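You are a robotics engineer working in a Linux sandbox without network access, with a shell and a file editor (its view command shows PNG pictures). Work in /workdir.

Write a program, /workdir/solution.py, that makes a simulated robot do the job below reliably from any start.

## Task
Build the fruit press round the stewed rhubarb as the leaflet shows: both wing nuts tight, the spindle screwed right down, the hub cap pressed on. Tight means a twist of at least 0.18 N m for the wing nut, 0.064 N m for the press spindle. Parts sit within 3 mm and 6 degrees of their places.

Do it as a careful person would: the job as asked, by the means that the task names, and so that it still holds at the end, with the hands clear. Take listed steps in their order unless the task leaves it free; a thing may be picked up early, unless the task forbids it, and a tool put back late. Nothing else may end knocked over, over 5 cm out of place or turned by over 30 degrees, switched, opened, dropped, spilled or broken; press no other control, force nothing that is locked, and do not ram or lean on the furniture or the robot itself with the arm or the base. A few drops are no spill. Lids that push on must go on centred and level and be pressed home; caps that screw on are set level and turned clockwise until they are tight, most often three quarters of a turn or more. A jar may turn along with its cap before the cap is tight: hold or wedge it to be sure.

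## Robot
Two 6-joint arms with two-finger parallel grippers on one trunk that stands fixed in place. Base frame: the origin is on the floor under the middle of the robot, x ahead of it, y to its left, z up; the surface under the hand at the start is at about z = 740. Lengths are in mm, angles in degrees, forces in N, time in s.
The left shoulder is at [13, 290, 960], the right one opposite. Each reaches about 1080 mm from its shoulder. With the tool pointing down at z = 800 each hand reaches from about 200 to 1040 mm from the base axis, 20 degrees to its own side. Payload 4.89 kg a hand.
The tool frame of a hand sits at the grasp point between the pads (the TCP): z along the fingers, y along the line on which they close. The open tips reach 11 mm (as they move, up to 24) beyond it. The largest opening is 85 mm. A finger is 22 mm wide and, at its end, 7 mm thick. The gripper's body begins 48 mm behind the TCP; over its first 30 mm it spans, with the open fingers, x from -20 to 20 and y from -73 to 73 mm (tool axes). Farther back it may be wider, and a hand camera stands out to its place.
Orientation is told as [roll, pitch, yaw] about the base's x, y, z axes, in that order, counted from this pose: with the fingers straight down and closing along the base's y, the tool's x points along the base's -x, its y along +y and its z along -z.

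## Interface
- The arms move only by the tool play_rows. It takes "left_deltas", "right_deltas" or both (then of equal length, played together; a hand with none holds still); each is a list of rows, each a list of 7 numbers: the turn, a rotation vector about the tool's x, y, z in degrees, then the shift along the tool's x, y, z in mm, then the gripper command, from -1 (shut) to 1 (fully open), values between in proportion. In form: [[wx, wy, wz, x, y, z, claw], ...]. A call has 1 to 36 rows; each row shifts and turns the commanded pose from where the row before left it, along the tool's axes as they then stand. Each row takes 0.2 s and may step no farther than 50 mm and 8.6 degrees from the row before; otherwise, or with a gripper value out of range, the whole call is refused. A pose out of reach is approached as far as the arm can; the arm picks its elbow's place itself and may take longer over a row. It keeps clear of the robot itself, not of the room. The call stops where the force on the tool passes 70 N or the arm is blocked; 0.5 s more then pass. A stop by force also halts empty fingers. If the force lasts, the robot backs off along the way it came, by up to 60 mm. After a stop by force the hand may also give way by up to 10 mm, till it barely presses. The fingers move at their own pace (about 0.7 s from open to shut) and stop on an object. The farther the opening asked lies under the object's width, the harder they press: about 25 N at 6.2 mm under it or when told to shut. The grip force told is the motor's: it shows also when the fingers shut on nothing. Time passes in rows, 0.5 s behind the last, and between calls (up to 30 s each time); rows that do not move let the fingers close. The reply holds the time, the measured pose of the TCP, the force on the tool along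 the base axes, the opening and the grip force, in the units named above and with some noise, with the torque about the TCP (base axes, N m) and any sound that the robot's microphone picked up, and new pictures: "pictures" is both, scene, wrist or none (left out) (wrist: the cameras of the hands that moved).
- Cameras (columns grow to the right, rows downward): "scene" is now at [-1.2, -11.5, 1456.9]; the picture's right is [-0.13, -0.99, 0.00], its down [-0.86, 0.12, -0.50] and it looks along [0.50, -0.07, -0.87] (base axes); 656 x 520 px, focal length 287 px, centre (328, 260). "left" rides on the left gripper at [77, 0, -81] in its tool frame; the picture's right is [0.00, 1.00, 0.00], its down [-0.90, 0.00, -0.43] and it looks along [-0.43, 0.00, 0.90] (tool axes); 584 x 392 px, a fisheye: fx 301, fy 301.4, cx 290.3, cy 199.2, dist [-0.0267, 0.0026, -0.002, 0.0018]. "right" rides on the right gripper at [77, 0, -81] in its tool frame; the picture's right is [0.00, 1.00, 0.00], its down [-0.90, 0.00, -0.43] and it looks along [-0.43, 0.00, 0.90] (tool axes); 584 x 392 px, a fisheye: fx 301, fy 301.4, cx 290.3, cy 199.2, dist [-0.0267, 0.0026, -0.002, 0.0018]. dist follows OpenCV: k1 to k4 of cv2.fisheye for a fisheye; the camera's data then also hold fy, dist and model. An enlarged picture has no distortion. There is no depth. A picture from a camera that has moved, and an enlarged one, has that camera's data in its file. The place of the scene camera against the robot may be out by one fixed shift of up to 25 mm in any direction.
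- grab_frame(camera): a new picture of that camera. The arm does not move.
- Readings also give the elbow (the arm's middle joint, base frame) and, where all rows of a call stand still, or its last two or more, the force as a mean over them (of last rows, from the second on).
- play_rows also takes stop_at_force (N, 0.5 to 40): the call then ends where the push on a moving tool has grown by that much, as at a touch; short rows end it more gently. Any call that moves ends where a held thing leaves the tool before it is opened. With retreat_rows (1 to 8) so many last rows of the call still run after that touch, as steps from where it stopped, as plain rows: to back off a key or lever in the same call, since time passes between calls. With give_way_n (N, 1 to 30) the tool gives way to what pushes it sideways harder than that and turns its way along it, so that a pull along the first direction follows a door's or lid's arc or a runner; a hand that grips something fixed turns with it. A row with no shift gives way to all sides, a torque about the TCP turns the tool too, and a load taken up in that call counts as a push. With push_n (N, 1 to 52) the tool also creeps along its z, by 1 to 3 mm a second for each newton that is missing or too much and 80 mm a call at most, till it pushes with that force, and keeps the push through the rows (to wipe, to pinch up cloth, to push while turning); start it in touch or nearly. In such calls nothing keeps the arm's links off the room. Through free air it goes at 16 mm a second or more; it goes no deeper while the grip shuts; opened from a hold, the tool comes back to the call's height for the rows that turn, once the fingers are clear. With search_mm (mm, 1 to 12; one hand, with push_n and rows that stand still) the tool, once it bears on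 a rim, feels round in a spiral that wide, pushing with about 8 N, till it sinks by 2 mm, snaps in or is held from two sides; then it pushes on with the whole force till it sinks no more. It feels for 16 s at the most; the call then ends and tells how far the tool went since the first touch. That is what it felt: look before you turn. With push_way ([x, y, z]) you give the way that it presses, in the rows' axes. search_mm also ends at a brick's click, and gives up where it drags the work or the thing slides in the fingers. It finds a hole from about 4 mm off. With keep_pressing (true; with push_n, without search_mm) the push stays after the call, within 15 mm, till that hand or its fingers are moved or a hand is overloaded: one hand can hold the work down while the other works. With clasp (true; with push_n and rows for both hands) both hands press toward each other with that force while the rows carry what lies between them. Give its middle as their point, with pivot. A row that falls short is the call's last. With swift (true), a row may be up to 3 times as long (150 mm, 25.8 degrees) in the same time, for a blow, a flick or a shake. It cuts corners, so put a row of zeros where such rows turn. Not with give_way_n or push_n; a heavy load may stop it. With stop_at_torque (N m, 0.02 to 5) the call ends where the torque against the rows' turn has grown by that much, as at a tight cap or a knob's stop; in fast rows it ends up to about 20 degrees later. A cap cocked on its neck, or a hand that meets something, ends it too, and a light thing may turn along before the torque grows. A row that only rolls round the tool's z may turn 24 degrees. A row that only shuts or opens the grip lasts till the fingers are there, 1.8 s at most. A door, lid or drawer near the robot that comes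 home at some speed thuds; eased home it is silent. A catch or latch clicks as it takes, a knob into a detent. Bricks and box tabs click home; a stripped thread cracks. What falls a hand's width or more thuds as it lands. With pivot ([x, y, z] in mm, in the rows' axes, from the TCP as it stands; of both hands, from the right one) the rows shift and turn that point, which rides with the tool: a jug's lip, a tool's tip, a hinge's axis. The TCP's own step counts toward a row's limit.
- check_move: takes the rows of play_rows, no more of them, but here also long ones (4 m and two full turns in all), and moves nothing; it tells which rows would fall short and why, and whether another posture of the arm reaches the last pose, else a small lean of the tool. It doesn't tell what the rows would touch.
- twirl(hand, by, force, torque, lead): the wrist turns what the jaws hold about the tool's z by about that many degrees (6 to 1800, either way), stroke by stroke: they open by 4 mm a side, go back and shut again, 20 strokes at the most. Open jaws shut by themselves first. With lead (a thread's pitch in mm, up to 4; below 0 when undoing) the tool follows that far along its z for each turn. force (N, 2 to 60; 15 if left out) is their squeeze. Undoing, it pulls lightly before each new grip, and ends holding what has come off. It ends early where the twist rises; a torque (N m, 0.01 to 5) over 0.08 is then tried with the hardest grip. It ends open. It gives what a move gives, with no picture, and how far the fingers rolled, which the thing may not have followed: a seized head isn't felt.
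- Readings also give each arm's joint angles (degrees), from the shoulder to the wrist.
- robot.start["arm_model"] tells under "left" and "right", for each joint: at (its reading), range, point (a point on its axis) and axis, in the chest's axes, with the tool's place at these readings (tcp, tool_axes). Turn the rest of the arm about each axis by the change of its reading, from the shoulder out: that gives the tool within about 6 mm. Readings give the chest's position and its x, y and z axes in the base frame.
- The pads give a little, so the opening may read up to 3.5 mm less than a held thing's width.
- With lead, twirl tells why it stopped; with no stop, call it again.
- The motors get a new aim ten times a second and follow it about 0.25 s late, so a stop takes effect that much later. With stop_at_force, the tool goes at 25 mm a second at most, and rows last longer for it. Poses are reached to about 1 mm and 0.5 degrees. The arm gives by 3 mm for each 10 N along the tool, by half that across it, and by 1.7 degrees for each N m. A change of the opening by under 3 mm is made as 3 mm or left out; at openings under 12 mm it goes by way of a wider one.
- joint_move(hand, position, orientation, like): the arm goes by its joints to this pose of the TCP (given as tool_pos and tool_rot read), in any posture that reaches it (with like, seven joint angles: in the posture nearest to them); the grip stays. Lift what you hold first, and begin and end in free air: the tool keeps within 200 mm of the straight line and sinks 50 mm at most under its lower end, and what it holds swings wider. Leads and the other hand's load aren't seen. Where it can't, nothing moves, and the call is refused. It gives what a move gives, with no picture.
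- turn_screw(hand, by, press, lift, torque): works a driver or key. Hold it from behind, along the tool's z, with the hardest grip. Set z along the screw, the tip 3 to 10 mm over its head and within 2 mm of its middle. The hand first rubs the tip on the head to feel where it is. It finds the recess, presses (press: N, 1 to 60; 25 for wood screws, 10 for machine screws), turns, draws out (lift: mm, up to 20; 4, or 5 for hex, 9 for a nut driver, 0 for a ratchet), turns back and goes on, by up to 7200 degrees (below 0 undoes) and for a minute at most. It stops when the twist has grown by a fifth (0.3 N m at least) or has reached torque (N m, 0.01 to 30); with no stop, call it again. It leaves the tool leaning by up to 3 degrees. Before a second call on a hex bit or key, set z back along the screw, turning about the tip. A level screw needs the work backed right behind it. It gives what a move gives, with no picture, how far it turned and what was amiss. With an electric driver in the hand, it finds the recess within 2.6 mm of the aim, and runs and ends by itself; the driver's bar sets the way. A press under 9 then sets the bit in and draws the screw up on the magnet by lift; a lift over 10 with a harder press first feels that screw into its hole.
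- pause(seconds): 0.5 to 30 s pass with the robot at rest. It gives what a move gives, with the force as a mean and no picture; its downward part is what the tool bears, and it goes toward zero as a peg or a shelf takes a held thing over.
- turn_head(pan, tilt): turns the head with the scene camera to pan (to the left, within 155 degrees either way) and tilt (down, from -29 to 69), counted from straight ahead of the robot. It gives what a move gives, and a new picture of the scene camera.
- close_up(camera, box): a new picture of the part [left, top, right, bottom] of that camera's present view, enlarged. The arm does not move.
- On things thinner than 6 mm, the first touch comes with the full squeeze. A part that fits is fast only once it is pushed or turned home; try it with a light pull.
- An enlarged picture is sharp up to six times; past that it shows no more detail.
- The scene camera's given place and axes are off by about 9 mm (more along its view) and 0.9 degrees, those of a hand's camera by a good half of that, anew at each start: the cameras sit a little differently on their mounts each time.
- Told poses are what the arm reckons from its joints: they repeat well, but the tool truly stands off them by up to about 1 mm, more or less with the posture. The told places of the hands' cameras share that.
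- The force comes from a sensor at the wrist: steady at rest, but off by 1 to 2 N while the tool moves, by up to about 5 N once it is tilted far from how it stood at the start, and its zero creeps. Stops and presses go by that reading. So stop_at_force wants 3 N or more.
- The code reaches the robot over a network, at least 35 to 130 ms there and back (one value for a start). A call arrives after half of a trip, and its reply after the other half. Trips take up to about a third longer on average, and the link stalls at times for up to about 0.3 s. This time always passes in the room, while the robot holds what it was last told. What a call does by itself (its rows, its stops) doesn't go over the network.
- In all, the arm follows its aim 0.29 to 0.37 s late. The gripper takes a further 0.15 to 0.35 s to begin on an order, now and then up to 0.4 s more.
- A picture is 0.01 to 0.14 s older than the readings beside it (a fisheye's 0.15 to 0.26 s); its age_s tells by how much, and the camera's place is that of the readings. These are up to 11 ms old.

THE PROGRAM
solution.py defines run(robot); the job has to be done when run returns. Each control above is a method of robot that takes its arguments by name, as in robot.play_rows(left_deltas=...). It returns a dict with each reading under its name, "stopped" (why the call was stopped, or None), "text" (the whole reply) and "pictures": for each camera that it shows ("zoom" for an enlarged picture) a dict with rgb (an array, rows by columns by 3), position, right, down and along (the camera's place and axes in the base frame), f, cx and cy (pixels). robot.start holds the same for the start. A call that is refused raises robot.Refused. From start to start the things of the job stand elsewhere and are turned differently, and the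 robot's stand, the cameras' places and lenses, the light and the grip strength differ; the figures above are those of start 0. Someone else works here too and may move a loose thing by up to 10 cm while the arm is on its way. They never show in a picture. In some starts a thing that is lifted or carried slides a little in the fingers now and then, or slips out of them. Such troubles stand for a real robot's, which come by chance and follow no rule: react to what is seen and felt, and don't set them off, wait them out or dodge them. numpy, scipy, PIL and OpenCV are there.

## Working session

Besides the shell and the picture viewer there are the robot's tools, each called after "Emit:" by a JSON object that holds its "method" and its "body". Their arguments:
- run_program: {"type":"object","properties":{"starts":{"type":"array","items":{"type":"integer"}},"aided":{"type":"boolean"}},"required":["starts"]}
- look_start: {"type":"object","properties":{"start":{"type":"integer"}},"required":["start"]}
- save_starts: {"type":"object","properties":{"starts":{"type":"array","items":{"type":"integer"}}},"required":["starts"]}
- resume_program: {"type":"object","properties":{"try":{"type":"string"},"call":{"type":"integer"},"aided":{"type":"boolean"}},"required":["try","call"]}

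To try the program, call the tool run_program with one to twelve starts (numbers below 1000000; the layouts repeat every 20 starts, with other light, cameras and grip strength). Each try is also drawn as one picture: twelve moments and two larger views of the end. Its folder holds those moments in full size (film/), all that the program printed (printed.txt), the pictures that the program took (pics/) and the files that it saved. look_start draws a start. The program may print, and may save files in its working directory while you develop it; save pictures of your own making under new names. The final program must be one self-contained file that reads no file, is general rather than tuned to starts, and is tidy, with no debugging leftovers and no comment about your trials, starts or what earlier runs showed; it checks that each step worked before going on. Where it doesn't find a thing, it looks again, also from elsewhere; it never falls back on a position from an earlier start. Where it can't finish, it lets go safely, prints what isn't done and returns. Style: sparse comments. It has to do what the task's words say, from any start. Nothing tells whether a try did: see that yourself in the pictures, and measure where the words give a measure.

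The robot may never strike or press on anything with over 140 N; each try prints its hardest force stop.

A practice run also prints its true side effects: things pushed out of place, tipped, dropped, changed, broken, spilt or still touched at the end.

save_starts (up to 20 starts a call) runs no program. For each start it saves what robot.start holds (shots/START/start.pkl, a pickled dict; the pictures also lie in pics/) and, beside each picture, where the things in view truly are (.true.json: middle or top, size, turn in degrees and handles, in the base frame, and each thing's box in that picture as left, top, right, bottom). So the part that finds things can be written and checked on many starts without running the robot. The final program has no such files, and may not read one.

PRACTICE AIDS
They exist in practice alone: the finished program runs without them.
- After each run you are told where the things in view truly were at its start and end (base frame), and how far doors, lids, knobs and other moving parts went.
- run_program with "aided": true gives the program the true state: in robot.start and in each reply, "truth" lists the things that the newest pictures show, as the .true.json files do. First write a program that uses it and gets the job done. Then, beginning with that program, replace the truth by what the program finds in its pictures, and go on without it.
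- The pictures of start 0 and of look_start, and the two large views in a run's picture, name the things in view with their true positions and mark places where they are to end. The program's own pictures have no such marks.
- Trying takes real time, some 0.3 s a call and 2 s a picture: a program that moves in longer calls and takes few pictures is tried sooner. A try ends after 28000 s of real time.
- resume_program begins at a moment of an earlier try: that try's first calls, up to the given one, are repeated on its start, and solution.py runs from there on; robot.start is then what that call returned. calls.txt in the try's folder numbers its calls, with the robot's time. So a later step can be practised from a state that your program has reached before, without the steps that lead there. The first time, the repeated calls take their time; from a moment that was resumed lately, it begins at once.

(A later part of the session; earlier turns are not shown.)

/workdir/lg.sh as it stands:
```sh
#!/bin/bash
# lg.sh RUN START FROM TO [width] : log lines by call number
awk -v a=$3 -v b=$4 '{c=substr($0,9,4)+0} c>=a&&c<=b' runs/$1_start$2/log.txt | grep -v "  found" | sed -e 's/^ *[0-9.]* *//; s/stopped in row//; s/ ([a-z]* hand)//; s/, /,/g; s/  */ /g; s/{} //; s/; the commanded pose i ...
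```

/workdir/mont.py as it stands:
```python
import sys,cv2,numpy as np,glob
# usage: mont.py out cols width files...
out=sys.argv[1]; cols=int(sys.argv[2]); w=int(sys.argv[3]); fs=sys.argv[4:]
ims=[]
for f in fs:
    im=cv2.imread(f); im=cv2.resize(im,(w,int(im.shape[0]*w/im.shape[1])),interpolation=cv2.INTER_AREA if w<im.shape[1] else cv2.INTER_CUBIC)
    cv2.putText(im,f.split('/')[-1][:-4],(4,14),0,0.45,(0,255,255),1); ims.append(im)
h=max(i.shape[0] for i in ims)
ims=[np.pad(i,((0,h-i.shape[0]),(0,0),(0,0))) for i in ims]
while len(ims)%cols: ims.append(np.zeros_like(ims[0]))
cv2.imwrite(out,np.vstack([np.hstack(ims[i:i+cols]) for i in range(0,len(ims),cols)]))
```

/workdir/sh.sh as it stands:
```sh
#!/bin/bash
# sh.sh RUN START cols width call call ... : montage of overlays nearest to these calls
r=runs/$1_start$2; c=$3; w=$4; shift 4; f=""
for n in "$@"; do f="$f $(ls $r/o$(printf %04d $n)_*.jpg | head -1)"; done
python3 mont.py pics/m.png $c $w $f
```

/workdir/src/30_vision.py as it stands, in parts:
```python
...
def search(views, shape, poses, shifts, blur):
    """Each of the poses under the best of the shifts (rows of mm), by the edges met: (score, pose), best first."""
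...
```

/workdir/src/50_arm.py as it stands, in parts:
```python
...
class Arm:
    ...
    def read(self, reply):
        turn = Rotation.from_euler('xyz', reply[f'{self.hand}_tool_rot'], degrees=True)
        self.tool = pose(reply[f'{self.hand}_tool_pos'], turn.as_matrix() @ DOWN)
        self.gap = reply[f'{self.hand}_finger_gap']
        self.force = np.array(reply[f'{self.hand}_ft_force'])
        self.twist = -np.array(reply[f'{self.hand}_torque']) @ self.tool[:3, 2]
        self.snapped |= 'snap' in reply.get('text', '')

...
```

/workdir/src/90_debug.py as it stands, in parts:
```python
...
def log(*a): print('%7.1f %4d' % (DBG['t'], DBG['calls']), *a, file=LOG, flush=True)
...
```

```bash
cd /workdir && grep -h -B1 "left the tool" runs/018_start*/log.txt | grep -v TROUBLE | grep " \. " | sed -e 's/^ *[0-9.]* *//; s/stopped in row//; s/ ([a-z]* hand)//; s/, /,/g; s/  */ /g; s/; the commanded pose is now.*//; s/T \[[^]]*\]//' | grep STOP | cut -c1-150
```

```text
92 . l 15 {} [380.1,228.2,984.9] [-0.2,0.0,29.8] F [-0.1,-0.1,-0.1]  gap 0.0 32.5 STOP 5: the held thing left the tool
512 . r 1 {} [500.1,-368.8,771.8] [0.0,0.0,46.5] F [-0.3,0.0,-0.5]  gap 41.2 17.7 STOP 1: the held thing left the tool
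528 . r 1 {} [499.5,-369.0,771.7] [0.0,-0.1,45.6] F [0.0,0.1,0.0]  gap 41.2 3.7 STOP 1: the held thing left the tool
390 . r 10 {} [483.5,-8.5,878.2] [0.3,0.2,-90.1] F [0.2,-0.8,0.7]  gap 0.0 18.5 STOP 4: the held thing left the tool
740 . r 1 {} [289.3,-449.4,764.2] [-0.2,48.1,-100.7] F [1.9,-3.0,0.5]  gap 18.4 1.6 STOP 1: the held thing left the tool
574 . r 5 {} [438.5,40.7,987.2] [1.1,1.6,-125.2] F [-1.1,0.4,-0.9]  gap 10.8 1.5 STOP 5: the held thing left the tool
462 . r 5 {} [503.2,-92.3,797.3] [0.0,0.0,-60.3] F [0.1,0.7,-0.4]  gap 0.0 34.0 STOP 4: the held thing left the tool
510 . r 1 {} [404.3,-324.1,771.5] [0.0,-0.1,47.9] F [0.7,1.3,-0.1]  gap 42.2 1.9 STOP 1: the held thing left the tool
526 . r 1 {} [393.7,-343.2,771.5] [-0.1,-0.4,24.1] F [-0.1,1.0,0.8]  gap 41.2 7.4 STOP 1: the held thing left the tool
792 . r 1 {} [479.3,-384.5,781.4] [-0.3,0.2,-33.3] F [-1.3,0.9,-0.7]  gap 49.1 0.0 STOP 1: the held thing left the tool
794 . r 9 {} [479.4,-384.4,825.9] [-0.3,0.2,-33.3] F [-1.3,0.7,-0.8]  gap 39.3 0.7 STOP 2: the held thing left the tool
470 . r 1 {} [439.9,-292.0,772.0] [0.0,0.2,-66.8] F [-1.5,0.3,1.4]  gap 41.2 41.7 STOP 1: the held thing left the tool
486 . r 1 {} [439.9,-292.1,772.0] [-0.1,-0.3,-65.6] F [0.2,0.5,-0.3]  gap 48.8 0.5 STOP 1: the held thing left the tool
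755 . r 5 {} [409.6,-422.8,798.3] [0.3,-0.1,-26.1] F [-0.3,0.7,0.5]  gap 3.9 1.6 STOP 3: the held thing left the tool
871 . r 1 {} [419.4,-422.8,779.0] [0.2,-11.9,-31.6] F [-1.2,1.5,2.2]  gap 16.1 0.2 STOP 1: the held thing left the tool
712 . r 1 {} [277.3,-498.2,766.9] [0.3,-24.2,-148.3] F [-0.8,0.0,-0.3]  gap 25.1 1.0 STOP 1: the held thing left the tool
543 . r 36 {} [571.0,-365.4,823.8] [43.6,16.0,-14.5] F [0.5,1.5,-0.9]  gap 20.1 1.4 STOP 27: the held thing left the tool
575 . r 3 {'stop_at_force': 4} [612.1,-387.3,769.7] [0.3,62.4,-105.3] F [2.4,1.4,0.7]  gap 3.7 23.6 STOP 3: the held thing left the tool
604 . r 5 {} [489.8,39.8,986.2] [0.0,-1.0,-135.2] F [0.4,0.9,-0.1]  gap 28.9 1.5 STOP 5: the held thing left the tool
476 . r 3 {'stop_at_force': 4} [412.7,-407.0,770.0] [-2.1,64.4,-103.8] F [-0.6,-2.2,2.5]  gap 3.6 25.3 STOP 3: the held thing left the tool
506 . r 5 {} [389.7,40.9,987.1] [0.0,-0.2,-125.1] F [0.8,-0.4,-0.6]  gap 30.7 0.0 STOP 5: the held thing left the tool
```

```bash
cd /workdir && cat > t_picks.py <<'E'
import sys,glob,re
kind=sys.argv[2]
for d in sorted(glob.glob('runs/%s_start*'%sys.argv[1]),key=lambda d:int(d.split('start')[1])):
    L=open(d+'/log.txt').read().split('\n'); cur=None; out=[]; tilt=''; plan=''
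    for l in L:
        b=l[13:]
        if b.startswith('inspect '+kind): 
            m=re.search(r'\[(.*?)\] tilt (\S+)',b); p=list(map(float,m.group(1).split())); tilt='t%.0f z%.0f'%(float(m.group(2)),p[2])
        if b.startswith('plan') and kind in b:
            m=re.search(r'pinch \[(.*?)\] facing (\d+) lean (\S+) depth (\S+) aside (\S+)',b); plan='p%s l%s d%s a%s'%(m.group(1).split()[-1].rstrip('.'),*m.groups()[2:])
        if b.startswith('last look') and plan:
            cur=['@%s %s %s'%(l[8:12].strip(),tilt,plan)]; out.append(cur); plan=''
        elif cur is not None:
            if b.startswith('hold'): 
                m=re.search(r'hold (\S+) shift \[(.*?)\] turn \[(.*?)\] gap (\S+)',b); cur.append('h%s(%.0f°)'%(m.group(1),sum(float(x)**2 for x in m.group(3).split())**.5))
            elif 'TROUBLE' in b: cur.append('X:'+b.split(':')[0].split()[-1]+':'+('left' if 'left the' in b else b.split(':')[1][5:28])); cur=None
            elif b.startswith('inspect'): cur.append('ok'); cur=None
    print(d.split('start')[1],' | '.join(' '.join(c) for c in out if 'all' in sys.argv or not c[0].split()[1] in('t0','t1','t2','t3') or c[-1]!='ok'))
E
python3 t_picks.py 018 'wing nut' | sed 's/X:pick:fingers missed the wing/MISS/g'
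```

```text
81 @506 t90 z758 p17 l0 d3 a0 X:pick:left | @523 t90 z758 p17 l0 d2 a0 X:pick:left | @538 t87 z758 p17 l0 d4 a0 h0.70(1°) h0.83(1°) ok | @999 t123 z754 p14 l-12 d2 a-4 h0.97(2°) h0.97(0°) ok | @1025 t90 z757 p17 l0 d2 a0 h0.88(1°) h0.95(0°) ok | @1052 t0 z749 p17 l0 d8 a0 h0.91(1°) h0.84(2°) X:lower:wing nut does not go do
82 @500 t90 z756 p9 l12 d6 a0 h0.88(1°) h0.94(1°) ok | @527 t91 z757 p17 l0 d2 a0 h0.97(0°) h0.96(1°) ok | @709 t93 z747 p9 l48 d3 a4 MISS | @735 t91 z748 p9 l48 d0 a0 X:pick:left | @750 t89 z747 p9 l-36 d6 a-7 MISS | @776 t90 z747 p9 l-36 d3 a-7 MISS | @793 t89 z747 p9 l-36 d6 a-7 MISS | @817 t90 z748 p9 l-36 d6 a-7 MISS | @835 t89 z747 p9 l-24 d0 a-4 MISS | @852 t90 z747 p9 l-24 d3 a-4 MISS | @869 t90 z747 p9 l-24 d6 a-4 MISS | @887 t88 z746 p9 l-24 d3 a-4 MISS | @905 t89 z746 p9 l-24 d6 a-7 MISS | @923 t89 z746 p9 l-24 d6 a-4 MISS
84 @512 t90 z757 p17 l0 d2 a0 h0.97(1°) h0.95(0°) ok | @710 t89 z748 p17 l0 d8 a-4 h0.95(0°) h0.97(0°) ok
85 @530 t91 z756 p17 l0 d2 a0 h0.97(1°) h0.97(1°) ok | @557 t3 z748 p17 l0 d8 a0 h0.64(1°) h0.73(1°) X:start_thread:wing nut did not catch 
87 @505 t89 z756 p17 l0 d3 a-2 X:pick:left | @520 t88 z758 p17 l0 d5 a0 X:pick:left | @537 t89 z757 p17 l0 d3 a0 h0.92(1°) h0.96(0°) ok | @735 t91 z748 p9 l12 d6 a-4 h0.85(21°) h0.89(0°) X:lower:wing nut does not go do
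88 @463 t89 z757 p17 l0 d2 a0 h0.98(1°) h0.96(1°) ok | @735 t91 z749 p9 l0 d6 a0 h0.93(0°) h0.94(1°) ok | @761 t90 z757 p17 l0 d3 a0 h0.87(1°) h0.91(1°) ok | @788 t0 z750 p17 l0 d8 a0 X:pick:left
90 @464 t90 z758 p17 l0 d2 a0 X:pick:left | @481 t90 z757 p17 l0 d2 a0 X:pick:left | @496 t88 z757 p17 l0 d2 a0 h0.95(2°) h0.98(0°) ok | @680 t90 z747 p9 l0 d-2.5 a0 MISS | @703 t88 z748 p9 l0 d-2.5 a-4 MISS | @726 t88 z748 p9 l0 d-2.5 a-7 MISS | @749 t88 z748 p9 l0 d-2.5 a7 X:pick:left | @799 t88 z748 p9 l0 d-2.5 a0 MISS | @816 t89 z748 p9 l0 d0 a-4 MISS | @833 t88 z748 p9 l0 d-2.5 a0 MISS | @850 t88 z748 p9 l0 d0 a-4 MISS | @867 t88 z748 p9 l-12 d-2.5 a0 X:pick:left
92 @470 t90 z757 p17 l0 d2 a0 h0.93(1°) h0.95(0°) ok | @657 t90 z757 p17 l0 d3 a0 h0.95(1°) h0.97(1°) ok
94 @477 t89 z757 p17 l0 d3 a0 h0.91(1°) h0.95(0°) ok | @533 t3 z738 p17 l0 d4 a0 MISS | @579 t2 z749 p17 l0 d8 a0 MISS | @756 t90 z748 p17 l0 d3 a2 h0.89(0°) h0.93(1°) ok
96 @472 t90 z757 p17 l0 d2 a0 h0.92(1°) h0.97(0°) ok | @667 t89 z748 p17 l0 d8 a-2 X:pick:wing nut has moved | @707 t90 z748 p9 l-24 d6 a-4 X:pick:left | @722 t92 z749 p14 l-24 d2 a-4 X:pick:ped in row 1 (right han
97 @507 t90 z757 p9 l0 d6 a0 h0.99(1°) h0.97(1°) ok | @533 t90 z756 p17 l0 d2 a0 h0.98(1°) X:put:left | @559 t88 z757 p17 l0 d4 a0 h0.84(1°) h0.94(1°) ok | @587 t1 z748 p17 l0 d8 a0 h0.94(0°) h0.96(1°) X:start_thread:wing nut did not catch 
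99 @461 t91 z757 p17 l0 d2 a0 h0.95(1°) h0.95(1°) ok | @488 t0 z749 p17 l0 d8 a0 h0.99(1°) h0.97(0°) X:start_thread:wing nut did not catch 
```

```bash
cd /workdir && ./lg.sh 018 81 1064 1079 190; echo; ./lg.sh 018 87 738 760 190
```

```text
1064 hold 0.84 shift [ 0.7 -0.1 0.7] turn [ 1.3 0. -1.1] gap 41.6
1064 - lower right
1065 . r 3 [439.6,-159.4,972.1] [1.6,0.2,148.9] F [0.1,0.3,-0.6] T [-0.01,0.04,-0.05] gap 41.6 42.1 
1066 . r 3 [439.7,-159.6,967.4] [1.4,0.7,149.0] F [0.5,-0.2,-0.6] T [0.06,0.1,-0.05] gap 41.6 42.1 
1067 . r 3 {force: 6} [440.7,-159.8,965.3] [1.5,0.7,148.9] F [3.7,0.4,-2.8] T [-0.02,0.06,-0.05] gap 41.2 40.3 STOP 3: the force on the tool changed by as much as was asked; the commanded po
1068 . r 3 {force: 6} [440.8,-159.8,965.3] [1.5,0.7,148.9] F [0.7,-0.7,0.1] T [0.07,0.1,-0.06] gap 41.2 40.7 STOP 3: the force on the tool changed by as much as was asked; the commanded pose
1068 TROUBLE in lower : the wing nut does not go down
1068 - recover right
1069 . r 5 [439.6,-159.5,990.6] [1.4,0.6,148.9] F [0.2,0.5,-1.1] T [-0.04,0.06,-0.06] gap 41.2 40.1 
1069 - put right
1071 . r 11 [443.7,-396.0,901.5] [1.3,0.5,118.9] F [1.0,-0.2,-1.4] T [0.04,0.18,-0.06] gap 41.2 40.3 
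1072 . r 7 [443.9,-395.5,801.2] [1.3,0.5,118.9] F [0.1,-0.3,-0.5] T [0.07,0.05,-0.05] gap 41.2 40.7 
1073 hold 0.85 shift [ 1. -0. 1.] turn [ 0. -0.2 0.3] gap 41.2
1073 - lower right
1074 . r 3 [442.9,-394.7,795.3] [1.3,0.5,118.9] F [0.3,-0.3,-0.6] T [0.07,0.07,-0.05] gap 41.2 40.0 
1075 . r 3 [443.6,-394.8,788.6] [1.3,0.5,119.4] F [0.5,-0.7,-0.5] T [0.12,0.09,-0.06] gap 41.2 40.3 
1076 . r 3 {force: 4} [444.1,-394.8,785.2] [1.3,0.5,119.4] F [0.7,-0.4,-0.6] T [0.08,0.14,-0.05] gap 41.2 40.3 STOP 3: the force on the tool changed by as much as was asked; the commanded po
1077 . r 1 [444.0,-394.7,785.2] [1.6,0.9,119.4] F [0.4,-0.3,-0.8] T [0.06,0.09,-0.05] gap 48.8 0.0 
1078 . r 5 [443.8,-393.5,820.4] [1.6,0.9,119.4] F [0.0,-0.3,-1.2] T [0.07,0.04,-0.07] gap 48.8 0.0 
1078 TROUBLE in fit_part : the wing nut does not go down
1078 SKIPPED the wing nut does not go down
1078 === STEP 14 spindle wall 2964 cpu 289

738 . r 1 [343.2,-450.8,767.0] [0.1,12.3,-89.6] F [0.3,0.3,0.6] T [-0.05,0.06,0.03] gap 22.4 0.0 
739 . r 1 [343.2,-450.8,767.0] [0.1,12.3,-89.6] F [0.2,0.5,1.0] T [-0.12,0.03,0.03] gap 17.2 3.1 
740 . r 1 [343.2,-450.8,767.0] [0.1,12.3,-89.6] F [0.4,0.5,0.9] T [-0.08,0.03,0.03] gap 16.8 39.1 
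741 . r 5 [343.3,-450.7,792.2] [0.1,12.3,-89.6] F [0.3,1.0,-0.7] T [-0.11,0.06,0.02] gap 16.8 39.2 
742 hold 0.85 shift [-0.6 -0.8 -3.2] turn [-0. 20.9 -0.1] gap 16.8
742 - put right
742 plan right pinch [ 0. 0. 17.] facing 1 lean 0 depth 8 aside 0 wing nut [ 399. -355. 771.] tilt 180.0 yaw -149.8
744 . r 10 [406.8,-351.0,810.5] [0.6,-8.2,-59.6] F [-1.1,0.3,0.5] T [-0.02,-0.14,0.01] gap 16.8 38.6 
745 . r 5 [406.7,-351.0,790.4] [0.3,-8.5,-59.6] F [-0.4,0.1,1.5] T [0.02,-0.02,0.02] gap 16.8 38.9 
746 hold 0.89 shift [0.1 0. 0.2] turn [ 0.1 -0.2 -0.2] gap 16.8
746 plan right pinch [ 0. 0. 17.] facing 1 lean 0 depth 8 aside 0 wing nut [ 399. -355. 771.] tilt 180.0 yaw -149.8
746 - lower right
747 . r 3 [406.5,-352.0,783.2] [0.3,-8.5,-59.6] F [-0.1,0.4,0.2] T [-0.04,0.01,0.01] gap 16.8 38.7 
748 . r 3 [407.0,-351.1,776.9] [-0.2,-8.3,-60.0] F [-0.4,0.6,0.4] T [-0.05,-0.03,0.02] gap 16.8 38.4 
749 . r 3 {force: 4} [407.1,-351.0,776.5] [-0.2,-8.2,-60.0] F [0.0,0.2,1.0] T [0.02,-0.02,0.02] gap 16.8 39.1 STOP 2: the force on the tool changed by as much as was asked; the commanded pos
750 . r 3 {force: 4} [407.1,-351.0,776.5] [-0.2,-8.3,-60.0] F [-0.1,0.2,1.4] T [0.04,-0.01,0.02] gap 16.5 38.7 STOP 2: the force on the tool changed by as much as was asked; the commanded po
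750 TROUBLE in lower : the wing nut does not go down
750 - recover right
751 . r 5 [407.3,-350.9,801.5] [-0.2,-8.2,-60.0] F [-0.5,0.2,0.0] T [-0.02,-0.05,-0.01] gap 16.5 38.6 
751 - put right
753 . r 5 [407.3,-350.9,789.9] [-0.2,-8.3,-60.0] F [-0.5,0.3,0.2] T [-0.03,-0.04,0.02] gap 16.5 38.7 
754 hold 0.94 shift [0.1 0.1 0.2] turn [ 0.1 -0. -0.1] gap 16.5
754 - lower right
755 . r 3 [406.6,-351.8,783.2] [0.5,-8.1,-60.1] F [-0.4,0.4,0.8] T [-0.02,-0.04,0.01] gap 16.5 38.5 
756 . r 3 [406.8,-351.6,777.4] [0.2,-8.5,-60.1] F [-0.6,0.1,0.4] T [0.0,-0.07,0.02] gap 16.5 38.8 
757 . r 3 {force: 4} [406.8,-351.7,776.5] [0.2,-8.5,-60.1] F [0.1,0.7,1.1] T [-0.04,0.01,0.01] gap 16.5 38.7 STOP 3: the force on the tool changed by as much as was asked; the commanded pose
758 . r 3 {force: 4} [406.7,-351.7,776.5] [0.3,-8.5,-60.1] F [0.0,0.6,1.1] T [-0.02,0.0,0.02] gap 16.5 38.8 STOP 2: the force on the tool changed by as much as was asked; the commanded pose 
758 TROUBLE in lower : the wing nut does not go down
758 - set_down right
759 . r 10 {force: 4} [406.7,-351.7,776.5] [0.3,-8.5,-60.1] F [-0.1,0.7,0.9] T [-0.06,0.0,0.01] gap 16.5 38.6 STOP 2: the force on the tool changed by as much as was asked; the commanded pos
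760 . r 1 [407.8,-351.6,776.5] [0.3,-8.5,-60.1] F [-0.2,0.7,0.1] T [-0.09,-0.01,0.01] gap 26.7 0.0 
```

```bash
cd /workdir && ./lg.sh 018 92 944 1003 170 | grep -v "^[0-9]* \. r [0-9]* \[" ; ./sh.sh 018 92 4 350 $(ls runs/018_start92/o09[4-9]*.jpg | sed 's/.*o0\([0-9]*\)_.*/\1/' | head -8)
```

```text
944 inspect hand wheel 0.92 [ 340.4 -109.6 954. ] tilt 0.7 yaw 89.9 moved 0.6 0.8 miss 0.2 0.0 0.7
944 === STEP 16 hub cap wall 2977 cpu 160
950 inspect hub cap 1.00 [ 469.4 -558. 741.6] tilt 1.4 yaw -0.0 moved 0.5 2.5 miss 466.0 -234.7 1.4
950 - pick right
950 plan right pinch [0. 0. 7.] facing 1 lean 0 depth 4.5 aside 0 hub cap [ 469.3 -557.8 766.7] tilt 180.0 yaw 105.0
954 last look 1.00 [ 469.5 -558.7 740.1] tilt 0.1 yaw -0.0 moved 0.9 0.1
956 . r 5 {force: 3.5} [469.4,-559.0,766.5] [0.0,-0.1,-74.9] F [-0.2,0.4,0.5] T [-0.06,-0.06,-0.03] gap 29.2 0.2 
959 hold 0.92 shift [-0.3 0.2 -0.1] turn [ 0. -0.9 0. ] gap 21.6
959 - put right
963 hold 0.95 shift [-0.1 -0. -0.2] turn [0. 0. 0.] gap 21.6
963 - lower right
966 . r 5 {force: 15} [341.4,-110.0,1010.4] [0.0,0.8,-14.8] F [-0.2,0.7,1.7] T [-0.05,-0.07,-0.03] gap 21.6 39.8 STOP 4: the force on the tool changed by as much as was a
967 . r 2 {push_n: 10,search_mm: 4,push_way: [-0.01396218033914527,0.0,0.999902524009304]} [340.6,-109.1,1010.7] [0.1,0.4,-14.9] F [0.7,-2.8,7.4] T [-0.05,-0.13,-0.03] ga
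968 . r 4 {force: 15} [340.6,-108.7,1010.6] [0.2,0.4,-14.7] F [0.4,0.3,0.7] T [0.01,-0.01,-0.03] gap 21.6 39.8 STOP 4: the force on the tool changed by as much as was ask
968 TROUBLE in lower : the hub cap does not go down
968 - recover right
969 - put right
973 hold 0.94 shift [ 0.1 -0.1 0.1] turn [ 0.1 -0.7 0. ] gap 21.6
973 - lower right
976 . r 3 {force: 4} [466.0,-488.6,775.4] [0.1,1.7,-74.9] F [0.0,0.3,0.6] T [-0.05,-0.03,-0.04] gap 21.6 39.8 STOP 3: the force on the tool changed by as much as was aske
984 inspect hub cap 1.00 [ 465.8 -486.5 750.8] tilt 1.0 yaw -0.0 moved 2.3 1.1 miss 396.7 -225.5 0.9
984 - pick right
984 plan right pinch [0. 0. 7.] facing 1 lean 0 depth 4.5 aside 0 hub cap [ 465.7 -486.4 775.3] tilt 180.0 yaw 105.0
988 last look 1.00 [ 466.1 -488. 748.6] tilt 0.1 yaw -0.0 moved 1.6 0.1
990 . r 5 {force: 3.5} [465.7,-487.1,774.5] [-0.2,-0.2,-74.7] F [0.0,0.3,0.4] T [-0.04,-0.03,-0.04] gap 29.6 0.0 
993 hold 0.91 shift [-0.2 0.2 -0.1] turn [ 0.1 -0.9 0. ] gap 21.6
993 - put right
998 hold 0.94 shift [-0. -0.4 -0.2] turn [0.1 0.1 0. ] gap 21.6
998 - lower right
1001 . r 5 {force: 15} [339.9,-108.9,1009.8] [-0.2,0.6,-14.3] F [-0.6,0.5,1.5] T [-0.03,-0.15,-0.03] gap 21.6 39.4 STOP 5: the force on the tool changed by as much as was
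1002 . r 2 {push_n: 10,search_mm: 4,push_way: [-0.01047178411624579,0.003490460020591859,0.9999390773573493]} [339.8,-108.8,1009.7] [-0.2,0.5,-15.0] F [-1.5,-0.6,7.7] T [
1003 . r 4 {force: 15} [340.2,-108.6,1009.4] [0.0,0.7,-14.5] F [-0.7,0.5,1.1] T [-0.03,-0.06,-0.04] gap 21.6 39.4 STOP 4: the force on the tool changed by as much as was 
1003 TROUBLE in lower : the hub cap does not go down
1003 - recover right
```

```bash
cd /workdir && for s in 94 88 90 82 84 81 96; do echo == $s; awk '/STEP 16/{f=1} f' runs/018_start$s/log.txt | grep -E "last look|hold |stop_at|push_n|inspect|TROUBLE|snap" | sed -e 's/^ *[0-9.]* *//; s/, /,/g; s/  */ /g; s/STOP.*//; s/T \[[^]]*\]//; s/stop_at_//' -e "s/'//g" | cut -c1-130 | tail -n +2 | grep -v "force: 3.5"; done 2>&1 | head -90
```

```text
== 94
1086 last look 0.94 [ 491.5 -503.3 748.9] tilt 0.0 yaw -0.0 moved 0.2 0.0
1091 hold 0.89 shift [-0.1 0.3 0. ] turn [0.1 0.5 0. ] gap 21.5
1095 hold 0.85 shift [-0.1 0.1 0.2] turn [ 0.1 0.7 -0. ] gap 21.5
1098 . r 5 {force: 15} [389.8,-110.4,1004.5] [0.2,-0.8,59.8] F [-0.3,-0.5,1.1]  gap 21.5 34.9 
1106 inspect hub cap 0.90 [ 390.6 -109.2 977.2] tilt 1.2 yaw 59.7 moved 0.7 1.4 miss 1.0 1.4 1.2
1111 . r 3 {force: 5} [390.9,-108.6,1016.6] [-0.2,0.0,119.9] F [-0.2,-0.1,1.2]  gap 0.0 24.7 
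1112 . r 14 {push_n: 52} [391.1,-108.4,1014.8] [-0.7,0.2,119.9] F [-7.2,-5.1,51.2]  gap 0.0 25.4 [heard: snap]
1120 inspect hub cap 0.93 [ 390.1 -109.4 975.7] tilt 2.1 yaw 59.7 moved 1.6 1.7 miss 0.6 -0.1 2.1
== 88
1063 last look 0.96 [ 613.6 -377.1 749.5] tilt 0.0 yaw -0.0 moved 0.6 0.0
1068 hold 0.77 shift [-0.1 0.1 0.4] turn [ 0. -0.3 -0. ] gap 21.6
1072 hold 0.77 shift [-0.2 0.1 0.2] turn [ 0. -0. 0.] gap 21.6
1075 . r 5 {force: 15} [441.6,-9.5,1002.9] [0.6,0.8,-165.3] F [-1.2,-2.0,1.6]  gap 21.6 30.7 
1083 inspect hub cap 0.94 [440.3 -9.9 975.6] tilt 0.5 yaw 44.8 moved 0.8 0.9 miss 0.1 -0.3 0.5
1088 . r 3 {force: 5} [440.3,-9.5,1015.2] [-0.3,-0.2,119.8] F [-0.3,1.8,-0.3]  gap 0.0 23.9 
1089 . r 14 {push_n: 52} [440.3,-9.5,1014.7] [-1.0,0.0,119.8] F [-8.1,-5.0,52.2]  gap 0.0 20.8 
1097 inspect hub cap 0.93 [440. -9.8 975.3] tilt 1.5 yaw 44.8 moved 0.3 1.0 miss 0.0 -0.6 1.5
== 90
1016 last look 0.93 [ 467.3 -403.2 749. ] tilt 0.0 yaw 0.0 moved 0.3 0.0
1021 hold 0.80 shift [-0. 0.1 0.5] turn [-0. -0.5 -0. ] gap 21.6
1025 hold 0.90 shift [-0.1 0.2 0.3] turn [-0.2 -0.1 -0. ] gap 21.6
1028 . r 5 {force: 15} [389.6,-9.3,1004.8] [0.1,1.1,-59.7] F [-2.9,-0.5,15.1]  gap 21.6 42.7 
1036 inspect hub cap 0.99 [389.7 -8.8 977.6] tilt 1.3 yaw 44.9 moved 1.0 1.3 miss 0.9 1.5 1.3
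1041 . r 3 {force: 5} [389.7,-8.7,1016.6] [0.0,0.2,-39.9] F [-0.4,0.9,1.3]  gap 0.0 32.6 
1042 . r 14 {push_n: 52} [389.6,-8.4,1014.9] [0.5,-0.4,-39.9] F [-6.8,-5.2,51.9]  gap 0.0 33.2 [heard: snap]
1050 inspect hub cap 0.98 [389.3 -9. 976.5] tilt 1.3 yaw 44.9 moved 1.2 0.9 miss 0.7 0.4 1.3
== 82
1049 last look 0.91 [ 387.1 -354.3 749.5] tilt 0.0 yaw 0.0 moved 0.9 0.0
1054 hold 0.72 shift [-0. 0.1 0.3] turn [ 0. -0.1 -0. ] gap 22.0
1058 hold 0.91 shift [ 0. -0.1 0.4] turn [-0. 0.1 0. ] gap 22.0
1061 . r 5 {force: 15} [339.8,-10.1,1004.2] [0.2,0.1,-60.3] F [0.0,-1.4,0.4]  gap 22.0 23.1 
1069 inspect hub cap 0.99 [339.2 -10.6 977.2] tilt 1.2 yaw 45.0 moved 1.0 1.4 miss 0.9 1.4 1.2
1074 . r 3 {force: 5} [339.6,-10.7,1016.5] [-0.3,-0.1,-40.2] F [-0.5,-1.6,1.6]  gap 0.0 15.6 
1075 . r 14 {push_n: 52} [339.9,-11.0,1014.8] [0.2,-0.2,-40.1] F [-6.9,-9.2,50.7]  gap 0.0 13.1 [heard: snap]
1083 inspect hub cap 0.99 [339.8 -10.9 975.8] tilt 0.9 yaw 45.0 moved 1.5 1.2 miss 0.9 0.0 0.9
== 84
1043 last look 0.99 [ 534.7 -429.6 749.5] tilt 0.0 yaw -0.0 moved 0.6 0.0
1048 hold 0.89 shift [-0. -0. 0.4] turn [-0. -0.7 -0. ] gap 22.0
1052 hold 0.91 shift [-0.2 0.1 0.3] turn [0. 0. 0.] gap 22.0
1055 hold 0.87 shift [-0.4 0.1 0.1] turn [ 0. -0.1 0. ] gap 22.0
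1058 hold 0.86 shift [0.2 0.1 0.5] turn [-0. -0. -0.] gap 22.0
1061 hold 0.93 shift [-0.2 -0. 0.2] turn [-0.1 -0.1 -0. ] gap 22.0
1064 hold 0.96 shift [-0.3 0.1 0.2] turn [-0. -0.1 -0. ] gap 22.0
1064 TROUBLE in put : the hub cap keeps shifting in the fingers
1069 hold 0.93 shift [-0.3 -0. 0.1] turn [ 0.1 -0.3 0. ] gap 22.0
1072 . r 3 {force: 4} [533.9,-436.1,776.1] [0.2,1.4,-60.1] F [1.0,-0.2,0.8]  gap 22.0 38.6 
1080 inspect hub cap 0.98 [ 534.1 -435.9 748.2] tilt 0.9 yaw -60.0 moved 0.9 0.9 miss 403.0 -227.1 1.0
1083 last look 0.96 [ 533.8 -435.7 749.6] tilt 0.0 yaw -60.0 moved 0.3 0.0
1088 hold 0.72 shift [0.1 0. 0.5] turn [-0. -0.7 0. ] gap 21.6
1093 hold 0.86 shift [-0.1 -0. 0.3] turn [ 0.1 -0.1 0. ] gap 21.6
1096 . r 5 {force: 15} [389.1,-59.4,1004.7] [0.1,1.0,-30.0] F [0.3,-0.9,2.1]  gap 21.6 38.5 
1104 inspect hub cap 0.96 [389.1 -59.5 977.3] tilt 1.0 yaw -14.9 moved 0.2 1.3 miss 0.9 1.6 1.0
1109 . r 3 {force: 5} [388.7,-59.5,1016.5] [0.0,0.1,-39.8] F [0.6,-0.4,2.1]  gap 0.0 28.7 
1110 . r 14 {push_n: 52} [388.1,-59.8,1014.9] [0.5,-0.1,-39.8] F [-6.4,-6.4,51.1]  gap 0.0 29.0 [heard: snap]
1118 inspect hub cap 0.97 [388.9 -59.8 976. ] tilt 1.1 yaw -14.9 moved 1.3 0.3 miss 0.9 0.3 1.2
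== 81
1227 last look 0.03 [ 556.1 -493. 740. ] tilt 0.0 yaw -0.1 moved 0.0 0.0
1227 TROUBLE in pick : the hub cap has moved
1233 inspect hub cap 0.04 [ 568.4 -481.7 743. ] tilt 0.7 yaw -0.1 moved 17.0 0.7 miss 441.0 -232.8 0.7
1264 inspect hub cap 0.99 [ 468.7 -537.7 739.2] tilt 1.4 yaw 0.0 moved 1.2 3.7 miss 478.7 -236.7 1.4
1268 last look 0.91 [ 468.3 -537.6 740. ] tilt 0.0 yaw 0.0 moved 0.2 0.0
1273 hold 0.90 shift [ 0.1 0.2 -0.5] turn [ 0.2 9.8 -0. ] gap 21.6
1278 hold 0.87 shift [ 0.1 0.1 -0. ] turn [ 0.2 -0.7 -0. ] gap 21.6
1281 . r 5 {force: 15} [436.7,-61.3,1010.9] [0.2,-9.0,29.4] F [-0.4,-1.3,0.4]  gap 21.6 44.8 
1282 . r 2 {push_n: 10,search_mm: 4,push_way: [0.1564344650402309,-0.003447675703898402,0.9876823232597706]} [436.4,-62.3,1005.6] 
1283 . r 3 {force: 15} [436.5,-62.2,1005.2] [-0.1,-9.4,29.5] F [1.1,-0.5,2.9]  gap 21.6 45.2 
1291 inspect hub cap 0.97 [439.3 -60.8 977.3] tilt 0.9 yaw 59.8 moved 1.3 0.6 miss 1.0 1.4 0.9
1297 . r 3 {force: 5} [439.5,-61.2,1016.4] [-0.1,0.0,-60.0] F [0.2,-0.2,0.5]  gap 0.0 35.0 
1298 . r 14 {push_n: 52} [440.0,-60.9,1014.5] [0.8,-0.2,-60.0] F [-5.3,-6.4,51.6]  gap 0.0 35.1 [heard: snap]
1306 inspect hub cap 0.96 [439.9 -60.6 976.5] tilt 1.8 yaw 59.8 moved 1.0 0.9 miss 0.6 0.6 1.8
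== 96
1042 last look 0.95 [ 447.5 -504.1 740. ] tilt 0.0 yaw -0.1 moved 0.5 0.0
1047 hold 0.85 shift [-0.1 -0.3 0. ] turn [-0. 0.1 0. ] gap 21.7
1052 hold 0.88 shift [0.1 0. 0.1] turn [-0.2 0.4 0. ] gap 21.7
1055 . r 5 {force: 15} [339.8,-60.2,1003.5] [-0.2,0.0,14.9] F [1.2,0.2,-14.5]  gap 21.7 35.8 
1064 inspect hub cap 0.97 [340.2 -60.3 975.7] tilt 1.1 yaw 75.0 moved 0.6 0.9 miss 0.3 0.1 1.2
1070 . r 3 {force: 5} [340.4,-60.5,1015.3] [0.1,-0.1,-40.3] F [0.1,-0.3,1.2]  gap 0.0 26.2 
1071 . r 14 {push_n: 52} [340.6,-60.3,1014.6] [0.5,-0.3,-40.2] F [-6.4,-7.1,51.8]  gap 0.0 25.5 
1079 inspect hub cap 0.96 [340.5 -60.3 975.9] tilt 1.1 yaw 75.0 moved 0.4 0.7 miss 0.3 0.3 1.2
```

View /workdir/pics/m.png

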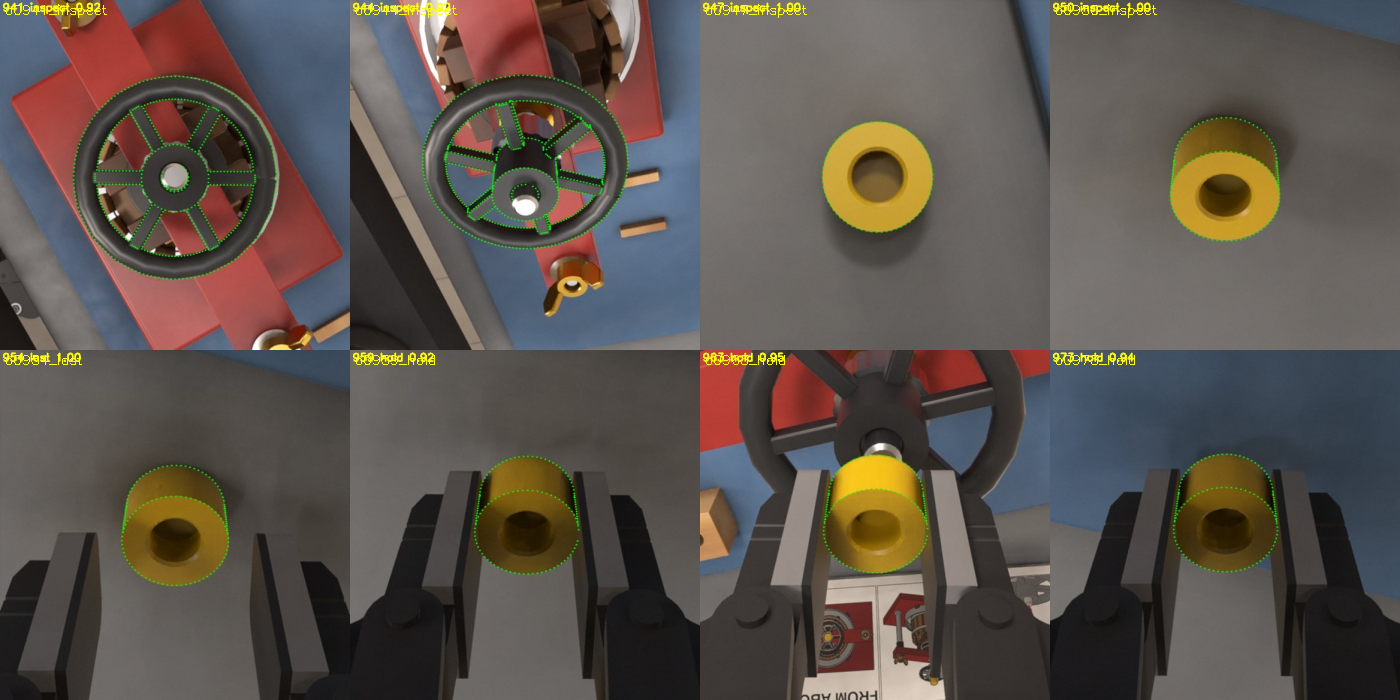

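```bash
cd /workdir && ./lg.sh 018 84 1050 1064 120 | grep -v hold; echo; ./lg.sh 018 81 538 1062 150 | grep -v "^[0-9]* \. r" | grep -v "^[0-9]* - " | grep -v "check:" | cut -c1-125 | head -70
```

```text
1050 . r 16 [390.8,-58.1,1045.7] [0.1,1.0,44.9] F [0.9,-1.0,-0.2] T [0.14,0.11,-0.01] gap 22.0 38.9 
1051 . r 5 [390.5,-58.5,1025.4] [0.1,1.0,44.9] F [1.1,-0.1,0.8] T [0.03,0.13,0.01] gap 22.0 39.0 
1054 . r 7 [390.5,-58.5,1025.4] [0.1,1.0,30.0] F [0.9,0.0,0.4] T [0.0,0.11,0.0] gap 22.0 39.0 
1057 . r 7 [390.5,-59.4,1025.5] [0.1,1.0,14.8] F [1.0,-0.3,0.3] T [0.04,0.14,0.0] gap 22.0 39.2 
1060 . r 7 [390.5,-58.7,1025.9] [0.0,1.1,-0.1] F [1.2,-0.3,0.3] T [0.05,0.16,0.0] gap 22.0 38.3 
1063 . r 7 [390.4,-59.1,1026.9] [0.0,1.1,-15.1] F [0.8,-0.2,0.1] T [0.04,0.1,-0.01] gap 22.0 38.6 
1064 TROUBLE in put : the hub cap keeps shifting in the fingers
1064 - recover right

538 last look 0.72 [ 498.3 -381. 759.1] tilt 87.1 yaw -38.2 moved 1.4 0.7
546 hold 0.70 shift [-0. -0.1 0.3] turn [-0.9 -1.1 0.2] gap 40.8
550 hold 0.83 shift [-0.2 0.3 0.2] turn [-1. 0.4 0.2] gap 40.8
561 inspect wing nut 0.93 [ 490.7 -397.5 749.4] tilt 0.9 yaw 53.3 moved 5.5 173.9 miss 440.5 -180.0 0.9
561 plan right pinch [ 0. 0. 17.] facing 0 lean 0 depth 8 aside 0 wing nut [ 490.6 -397.4 782.6] tilt 180.0 yaw 143.4
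565 last look 0.90 [ 489.5 -396.7 751.1] tilt 0.0 yaw 53.4 moved 1.3 0.0
572 hold 0.93 shift [ 0.1 -0. 0.4] turn [ 0.5 -0.4 -0.1] gap 42.0
577 hold 0.92 shift [-0.2 0. 0.2] turn [-0. 0.2 -0.1] gap 42.0
591 inspect wing nut 0.97 [439.2 39.9 928.9] tilt 1.1 yaw -34.8 moved 1.7 1.2 miss 0.6 -0.5 1.1
718 inspect wing nut 0.69 [423.1 35.5 782.2] tilt 89.8 yaw 104.6 moved 141.0 130.9 miss 6.6 -158.0 89.8
729 inspect wing nut 0.42 [436.3 35. 772.7] tilt 90.1 yaw 112.2 moved 16.3 7.6 miss 6.6 -167.5 90.1
729 SURVEY
746 . l 20 [490.6,143.2,960.5] [0.0,10.8,0.7] F [0.0,-0.2,0.0] T [-0.01,-0.01,-0.04] gap 85.2 0.1 
747 . l 3 [487.1,142.5,962.6] [0.0,10.3,-0.5] F [0.7,-0.6,0.5] T [0.05,0.08,-0.03] gap 85.2 0.0 
750 . l 9 [658.1,142.5,962.8] [0.0,10.3,-0.5] F [0.8,-0.7,0.3] T [0.04,0.09,-0.05] gap 85.2 0.1 
753 . l 24 [383.4,700.7,1101.8] [-0.1,-0.3,44.7] F [0.3,-0.7,-0.1] T [0.09,0.04,-0.01] gap 85.2 0.1 
754 . l 3 [379.8,699.6,1099.9] [0.3,0.0,44.7] F [0.6,-1.6,0.4] T [0.2,0.08,-0.03] gap 85.2 0.1 
761 inspect wing nut 0.62 [ 447.6 -474.1 742.1] tilt 84.0 yaw 21.3 moved 2.7 1.7 miss 524.4 -197.0 84.0
767 inspect wing nut 0.98 [ 448.8 -475.9 754.5] tilt 123.4 yaw 20.8 moved 0.9 0.6 miss 524.7 -191.7 123.4
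767 plan right pinch [ 0. 0. 17.] facing 1 lean 0 depth 2 aside 2 wing nut [ 454.7 -491.4 762.7] tilt 180.0 yaw -69.5
773 inspect wing nut 0.95 [ 448.7 -476.2 753.9] tilt 123.1 yaw 20.8 moved 0.4 0.6 miss 525.0 -192.2 123.1
779 inspect wing nut 0.62 [ 447.6 -474.2 741.9] tilt 85.0 yaw 21.1 moved 0.5 1.2 miss 524.5 -197.3 84.9
785 inspect wing nut 0.98 [ 448.7 -475.5 753.9] tilt 123.6 yaw 20.6 moved 0.6 0.8 miss 524.3 -192.3 123.6
785 plan right pinch [ 0. 0. 17.] facing 1 lean 0 depth 1.3 aside 2 wing nut [ 454.5 -490.9 762.5] tilt 180.0 yaw -69.3
791 inspect wing nut 0.99 [ 449. -475.7 754.2] tilt 123.5 yaw 20.6 moved 0.7 0.2 miss 524.5 -192.0 123.5
797 inspect wing nut 0.66 [ 447.4 -474.4 739.8] tilt 82.3 yaw 21.9 moved 1.8 3.6 miss 524.7 -198.9 82.3
803 inspect wing nut 0.98 [ 448.6 -475.9 753.7] tilt 123.4 yaw 20.5 moved 0.1 0.3 miss 524.6 -192.5 123.4
803 plan right pinch [ 0. 0. 17.] facing 0 lean 0 depth 1.3 aside -2 wing nut [ 454.5 -491.9 762.3] tilt 180.0 yaw 112.1
809 inspect wing nut 0.99 [ 448.6 -475.7 754. ] tilt 123.4 yaw 20.4 moved 0.4 0.1 miss 524.5 -192.2 123.4
815 inspect wing nut 0.69 [ 448.2 -473.6 739.7] tilt 82.6 yaw 20.2 moved 1.4 2.2 miss 523.9 -199.1 82.6
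821 inspect wing nut 0.98 [ 448.7 -476. 753.9] tilt 123.2 yaw 20.7 moved 0.5 0.4 miss 524.8 -192.3 123.2
821 plan right pinch [ 0. 0. 17.] facing 1 lean 0 depth 1.3 aside 2 wing nut [ 454.3 -491.4 762.4] tilt 180.0 yaw -69.6
827 inspect wing nut 0.96 [ 448.6 -476.1 753.6] tilt 123.4 yaw 20.5 moved 0.1 0.9 miss 524.8 -192.5 123.3
833 inspect wing nut 0.60 [ 448.2 -473.7 741.2] tilt 84.4 yaw 19.8 moved 0.9 2.5 miss 524.2 -197.9 84.4
839 inspect wing nut 0.98 [ 448.9 -475.7 754. ] tilt 123.3 yaw 20.5 moved 0.6 0.7 miss 524.5 -192.1 123.3
839 plan right pinch [ 0. 0. 17.] facing 1 lean 0 depth 3 aside 2 wing nut [ 454.6 -491.1 762.1] tilt 180.0 yaw -69.6
845 inspect wing nut 0.99 [ 448.8 -475.6 754.1] tilt 123.6 yaw 20.3 moved 0.6 0.5 miss 524.4 -192.1 123.6
851 inspect wing nut 0.60 [ 448.2 -473.8 741.6] tilt 84.9 yaw 19.9 moved 1.0 0.8 miss 524.3 -197.6 84.9
857 inspect wing nut 0.99 [ 448.6 -475.7 753.6] tilt 123.0 yaw 21.0 moved 0.5 0.8 miss 524.5 -192.5 122.9
857 plan right pinch [ 0. 0. 17.] facing 1 lean 0 depth 3 aside 2 wing nut [ 454.5 -491.3 762.2] tilt 180.0 yaw -70.0
863 inspect wing nut 0.99 [ 448.9 -476. 754.1] tilt 123.3 yaw 20.8 moved 0.7 0.7 miss 524.8 -192.1 123.3
869 inspect wing nut 0.65 [ 448.1 -473.8 740.7] tilt 85.4 yaw 20.4 moved 1.3 0.9 miss 524.3 -198.7 85.4
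875 inspect wing nut 0.98 [ 448.7 -475.8 753.7] tilt 123.6 yaw 20.5 moved 0.3 0.3 miss 524.6 -192.5 123.6
875 plan right pinch [ 0. 0. 17.] facing 1 lean 0 depth 2 aside 2 wing nut [ 454.7 -491.6 761.9] tilt 180.0 yaw -70.8
881 inspect wing nut 0.98 [ 448.9 -475.7 753.7] tilt 123.4 yaw 20.8 moved 0.2 0.4 miss 524.5 -192.5 123.4
881 TROUBLE in fit_part : there is no way to grip the wing nut
881 SKIPPED there is no way to grip the wing nut
881 === STEP 13 wing nut wall 2600 cpu 255
887 inspect wing nut 0.99 [ 448.9 -475.9 754.6] tilt 123.4 yaw 20.5 moved 1.0 0.6 miss 324.7 -191.6 123.4
887 plan right pinch [ 0. 0. 17.] facing 1 lean 0 depth 4 aside 2 wing nut [ 454.6 -491. 762.6] tilt 180.0 yaw -69.5
893 inspect wing nut 0.67 [ 448. -473.8 740.4] tilt 85.1 yaw 20.4 moved 0.9 1.1 miss 324.3 -198.9 85.1
899 inspect wing nut 0.97 [ 448.7 -475.9 753.8] tilt 123.4 yaw 20.5 moved 0.1 0.5 miss 324.8 -192.4 123.4
899 plan right pinch [ 0. 0. 17.] facing 0 lean 0 depth 4 aside -2 wing nut [ 454.4 -491.1 762.6] tilt 180.0 yaw 110.5
905 inspect wing nut 0.66 [ 447.7 -474. 740.5] tilt 84.7 yaw 21.0 moved 0.9 1.9 miss 324.4 -198.7 84.6
911 inspect wing nut 0.97 [ 448.8 -475.6 753.9] tilt 123.5 yaw 20.6 moved 0.5 0.2 miss 324.5 -192.3 123.5
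911 plan right pinch [ 0. 0. 17.] facing 0 lean 0 depth 4 aside -2 wing nut [ 454.5 -490.8 762.6] tilt 180.0 yaw 110.6
917 inspect wing nut 0.60 [ 448.8 -473.9 739.2] tilt 85.7 yaw 18.6 moved 1.4 2.3 miss 324.6 -200.2 85.7
923 inspect wing nut 0.98 [ 448.6 -475.9 753.2] tilt 123.0 yaw 20.6 moved 0.3 0.4 miss 324.7 -193.0 123.0
923 plan right pinch [ 0. 0. 17.] facing 0 lean 0 depth 4 aside -2 wing nut [ 454.3 -491.1 762.7] tilt 180.0 yaw 110.6
929 inspect wing nut 0.54 [ 449.4 -473.4 740.6] tilt 87.1 yaw 17.8 moved 1.3 1.5 miss 324.1 -199.0 87.1
935 inspect wing nut 0.98 [ 448.6 -475.8 753.4] tilt 123.2 yaw 20.6 moved 0.8 0.2 miss 324.6 -192.7 123.2
935 plan right pinch [ 0. 0. 17.] facing 0 lean 0 depth 4 aside -2 wing nut [ 454.4 -490.9 762.6] tilt 180.0 yaw 110.6
941 inspect wing nut 0.59 [ 449.4 -473.5 741.4] tilt 88.5 yaw 17.3 moved 0.8 1.4 miss 324.3 -198.5 88.4
947 inspect wing nut 0.99 [ 448.6 -475.7 753.8] tilt 123.2 yaw 20.5 moved 0.5 0.0 miss 324.6 -192.4 123.2
947 plan right pinch [ 0. 0. 17.] facing 0 lean 0 depth 4 aside -2 wing nut [ 454.4 -490.9 762.6] tilt 180.0 yaw 110.5
953 inspect wing nut 0.60 [ 449.6 -473.8 741.2] tilt 89.2 yaw 17.3 moved 0.5 0.9 miss 324.6 -198.9 89.2
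959 inspect wing nut 0.98 [ 448.6 -475.6 754.1] tilt 123.4 yaw 20.4 moved 0.3 0.2 miss 324.5 -192.1 123.4
959 plan right pinch [ 0. 0. 17.] facing 0 lean 0 depth 4 aside -2 wing nut [ 454.3 -490.7 762.6] tilt 180.0 yaw 110.4
965 inspect wing nut 0.61 [ 449.1 -473.8 741. ] tilt 90.5 yaw 17.7 moved 0.3 1.3 miss 324.6 -199.2 90.5
971 inspect wing nut 0.98 [ 448.7 -475.6 754.1] tilt 123.3 yaw 20.5 moved 0.5 0.2 miss 324.5 -192.0 123.3
```

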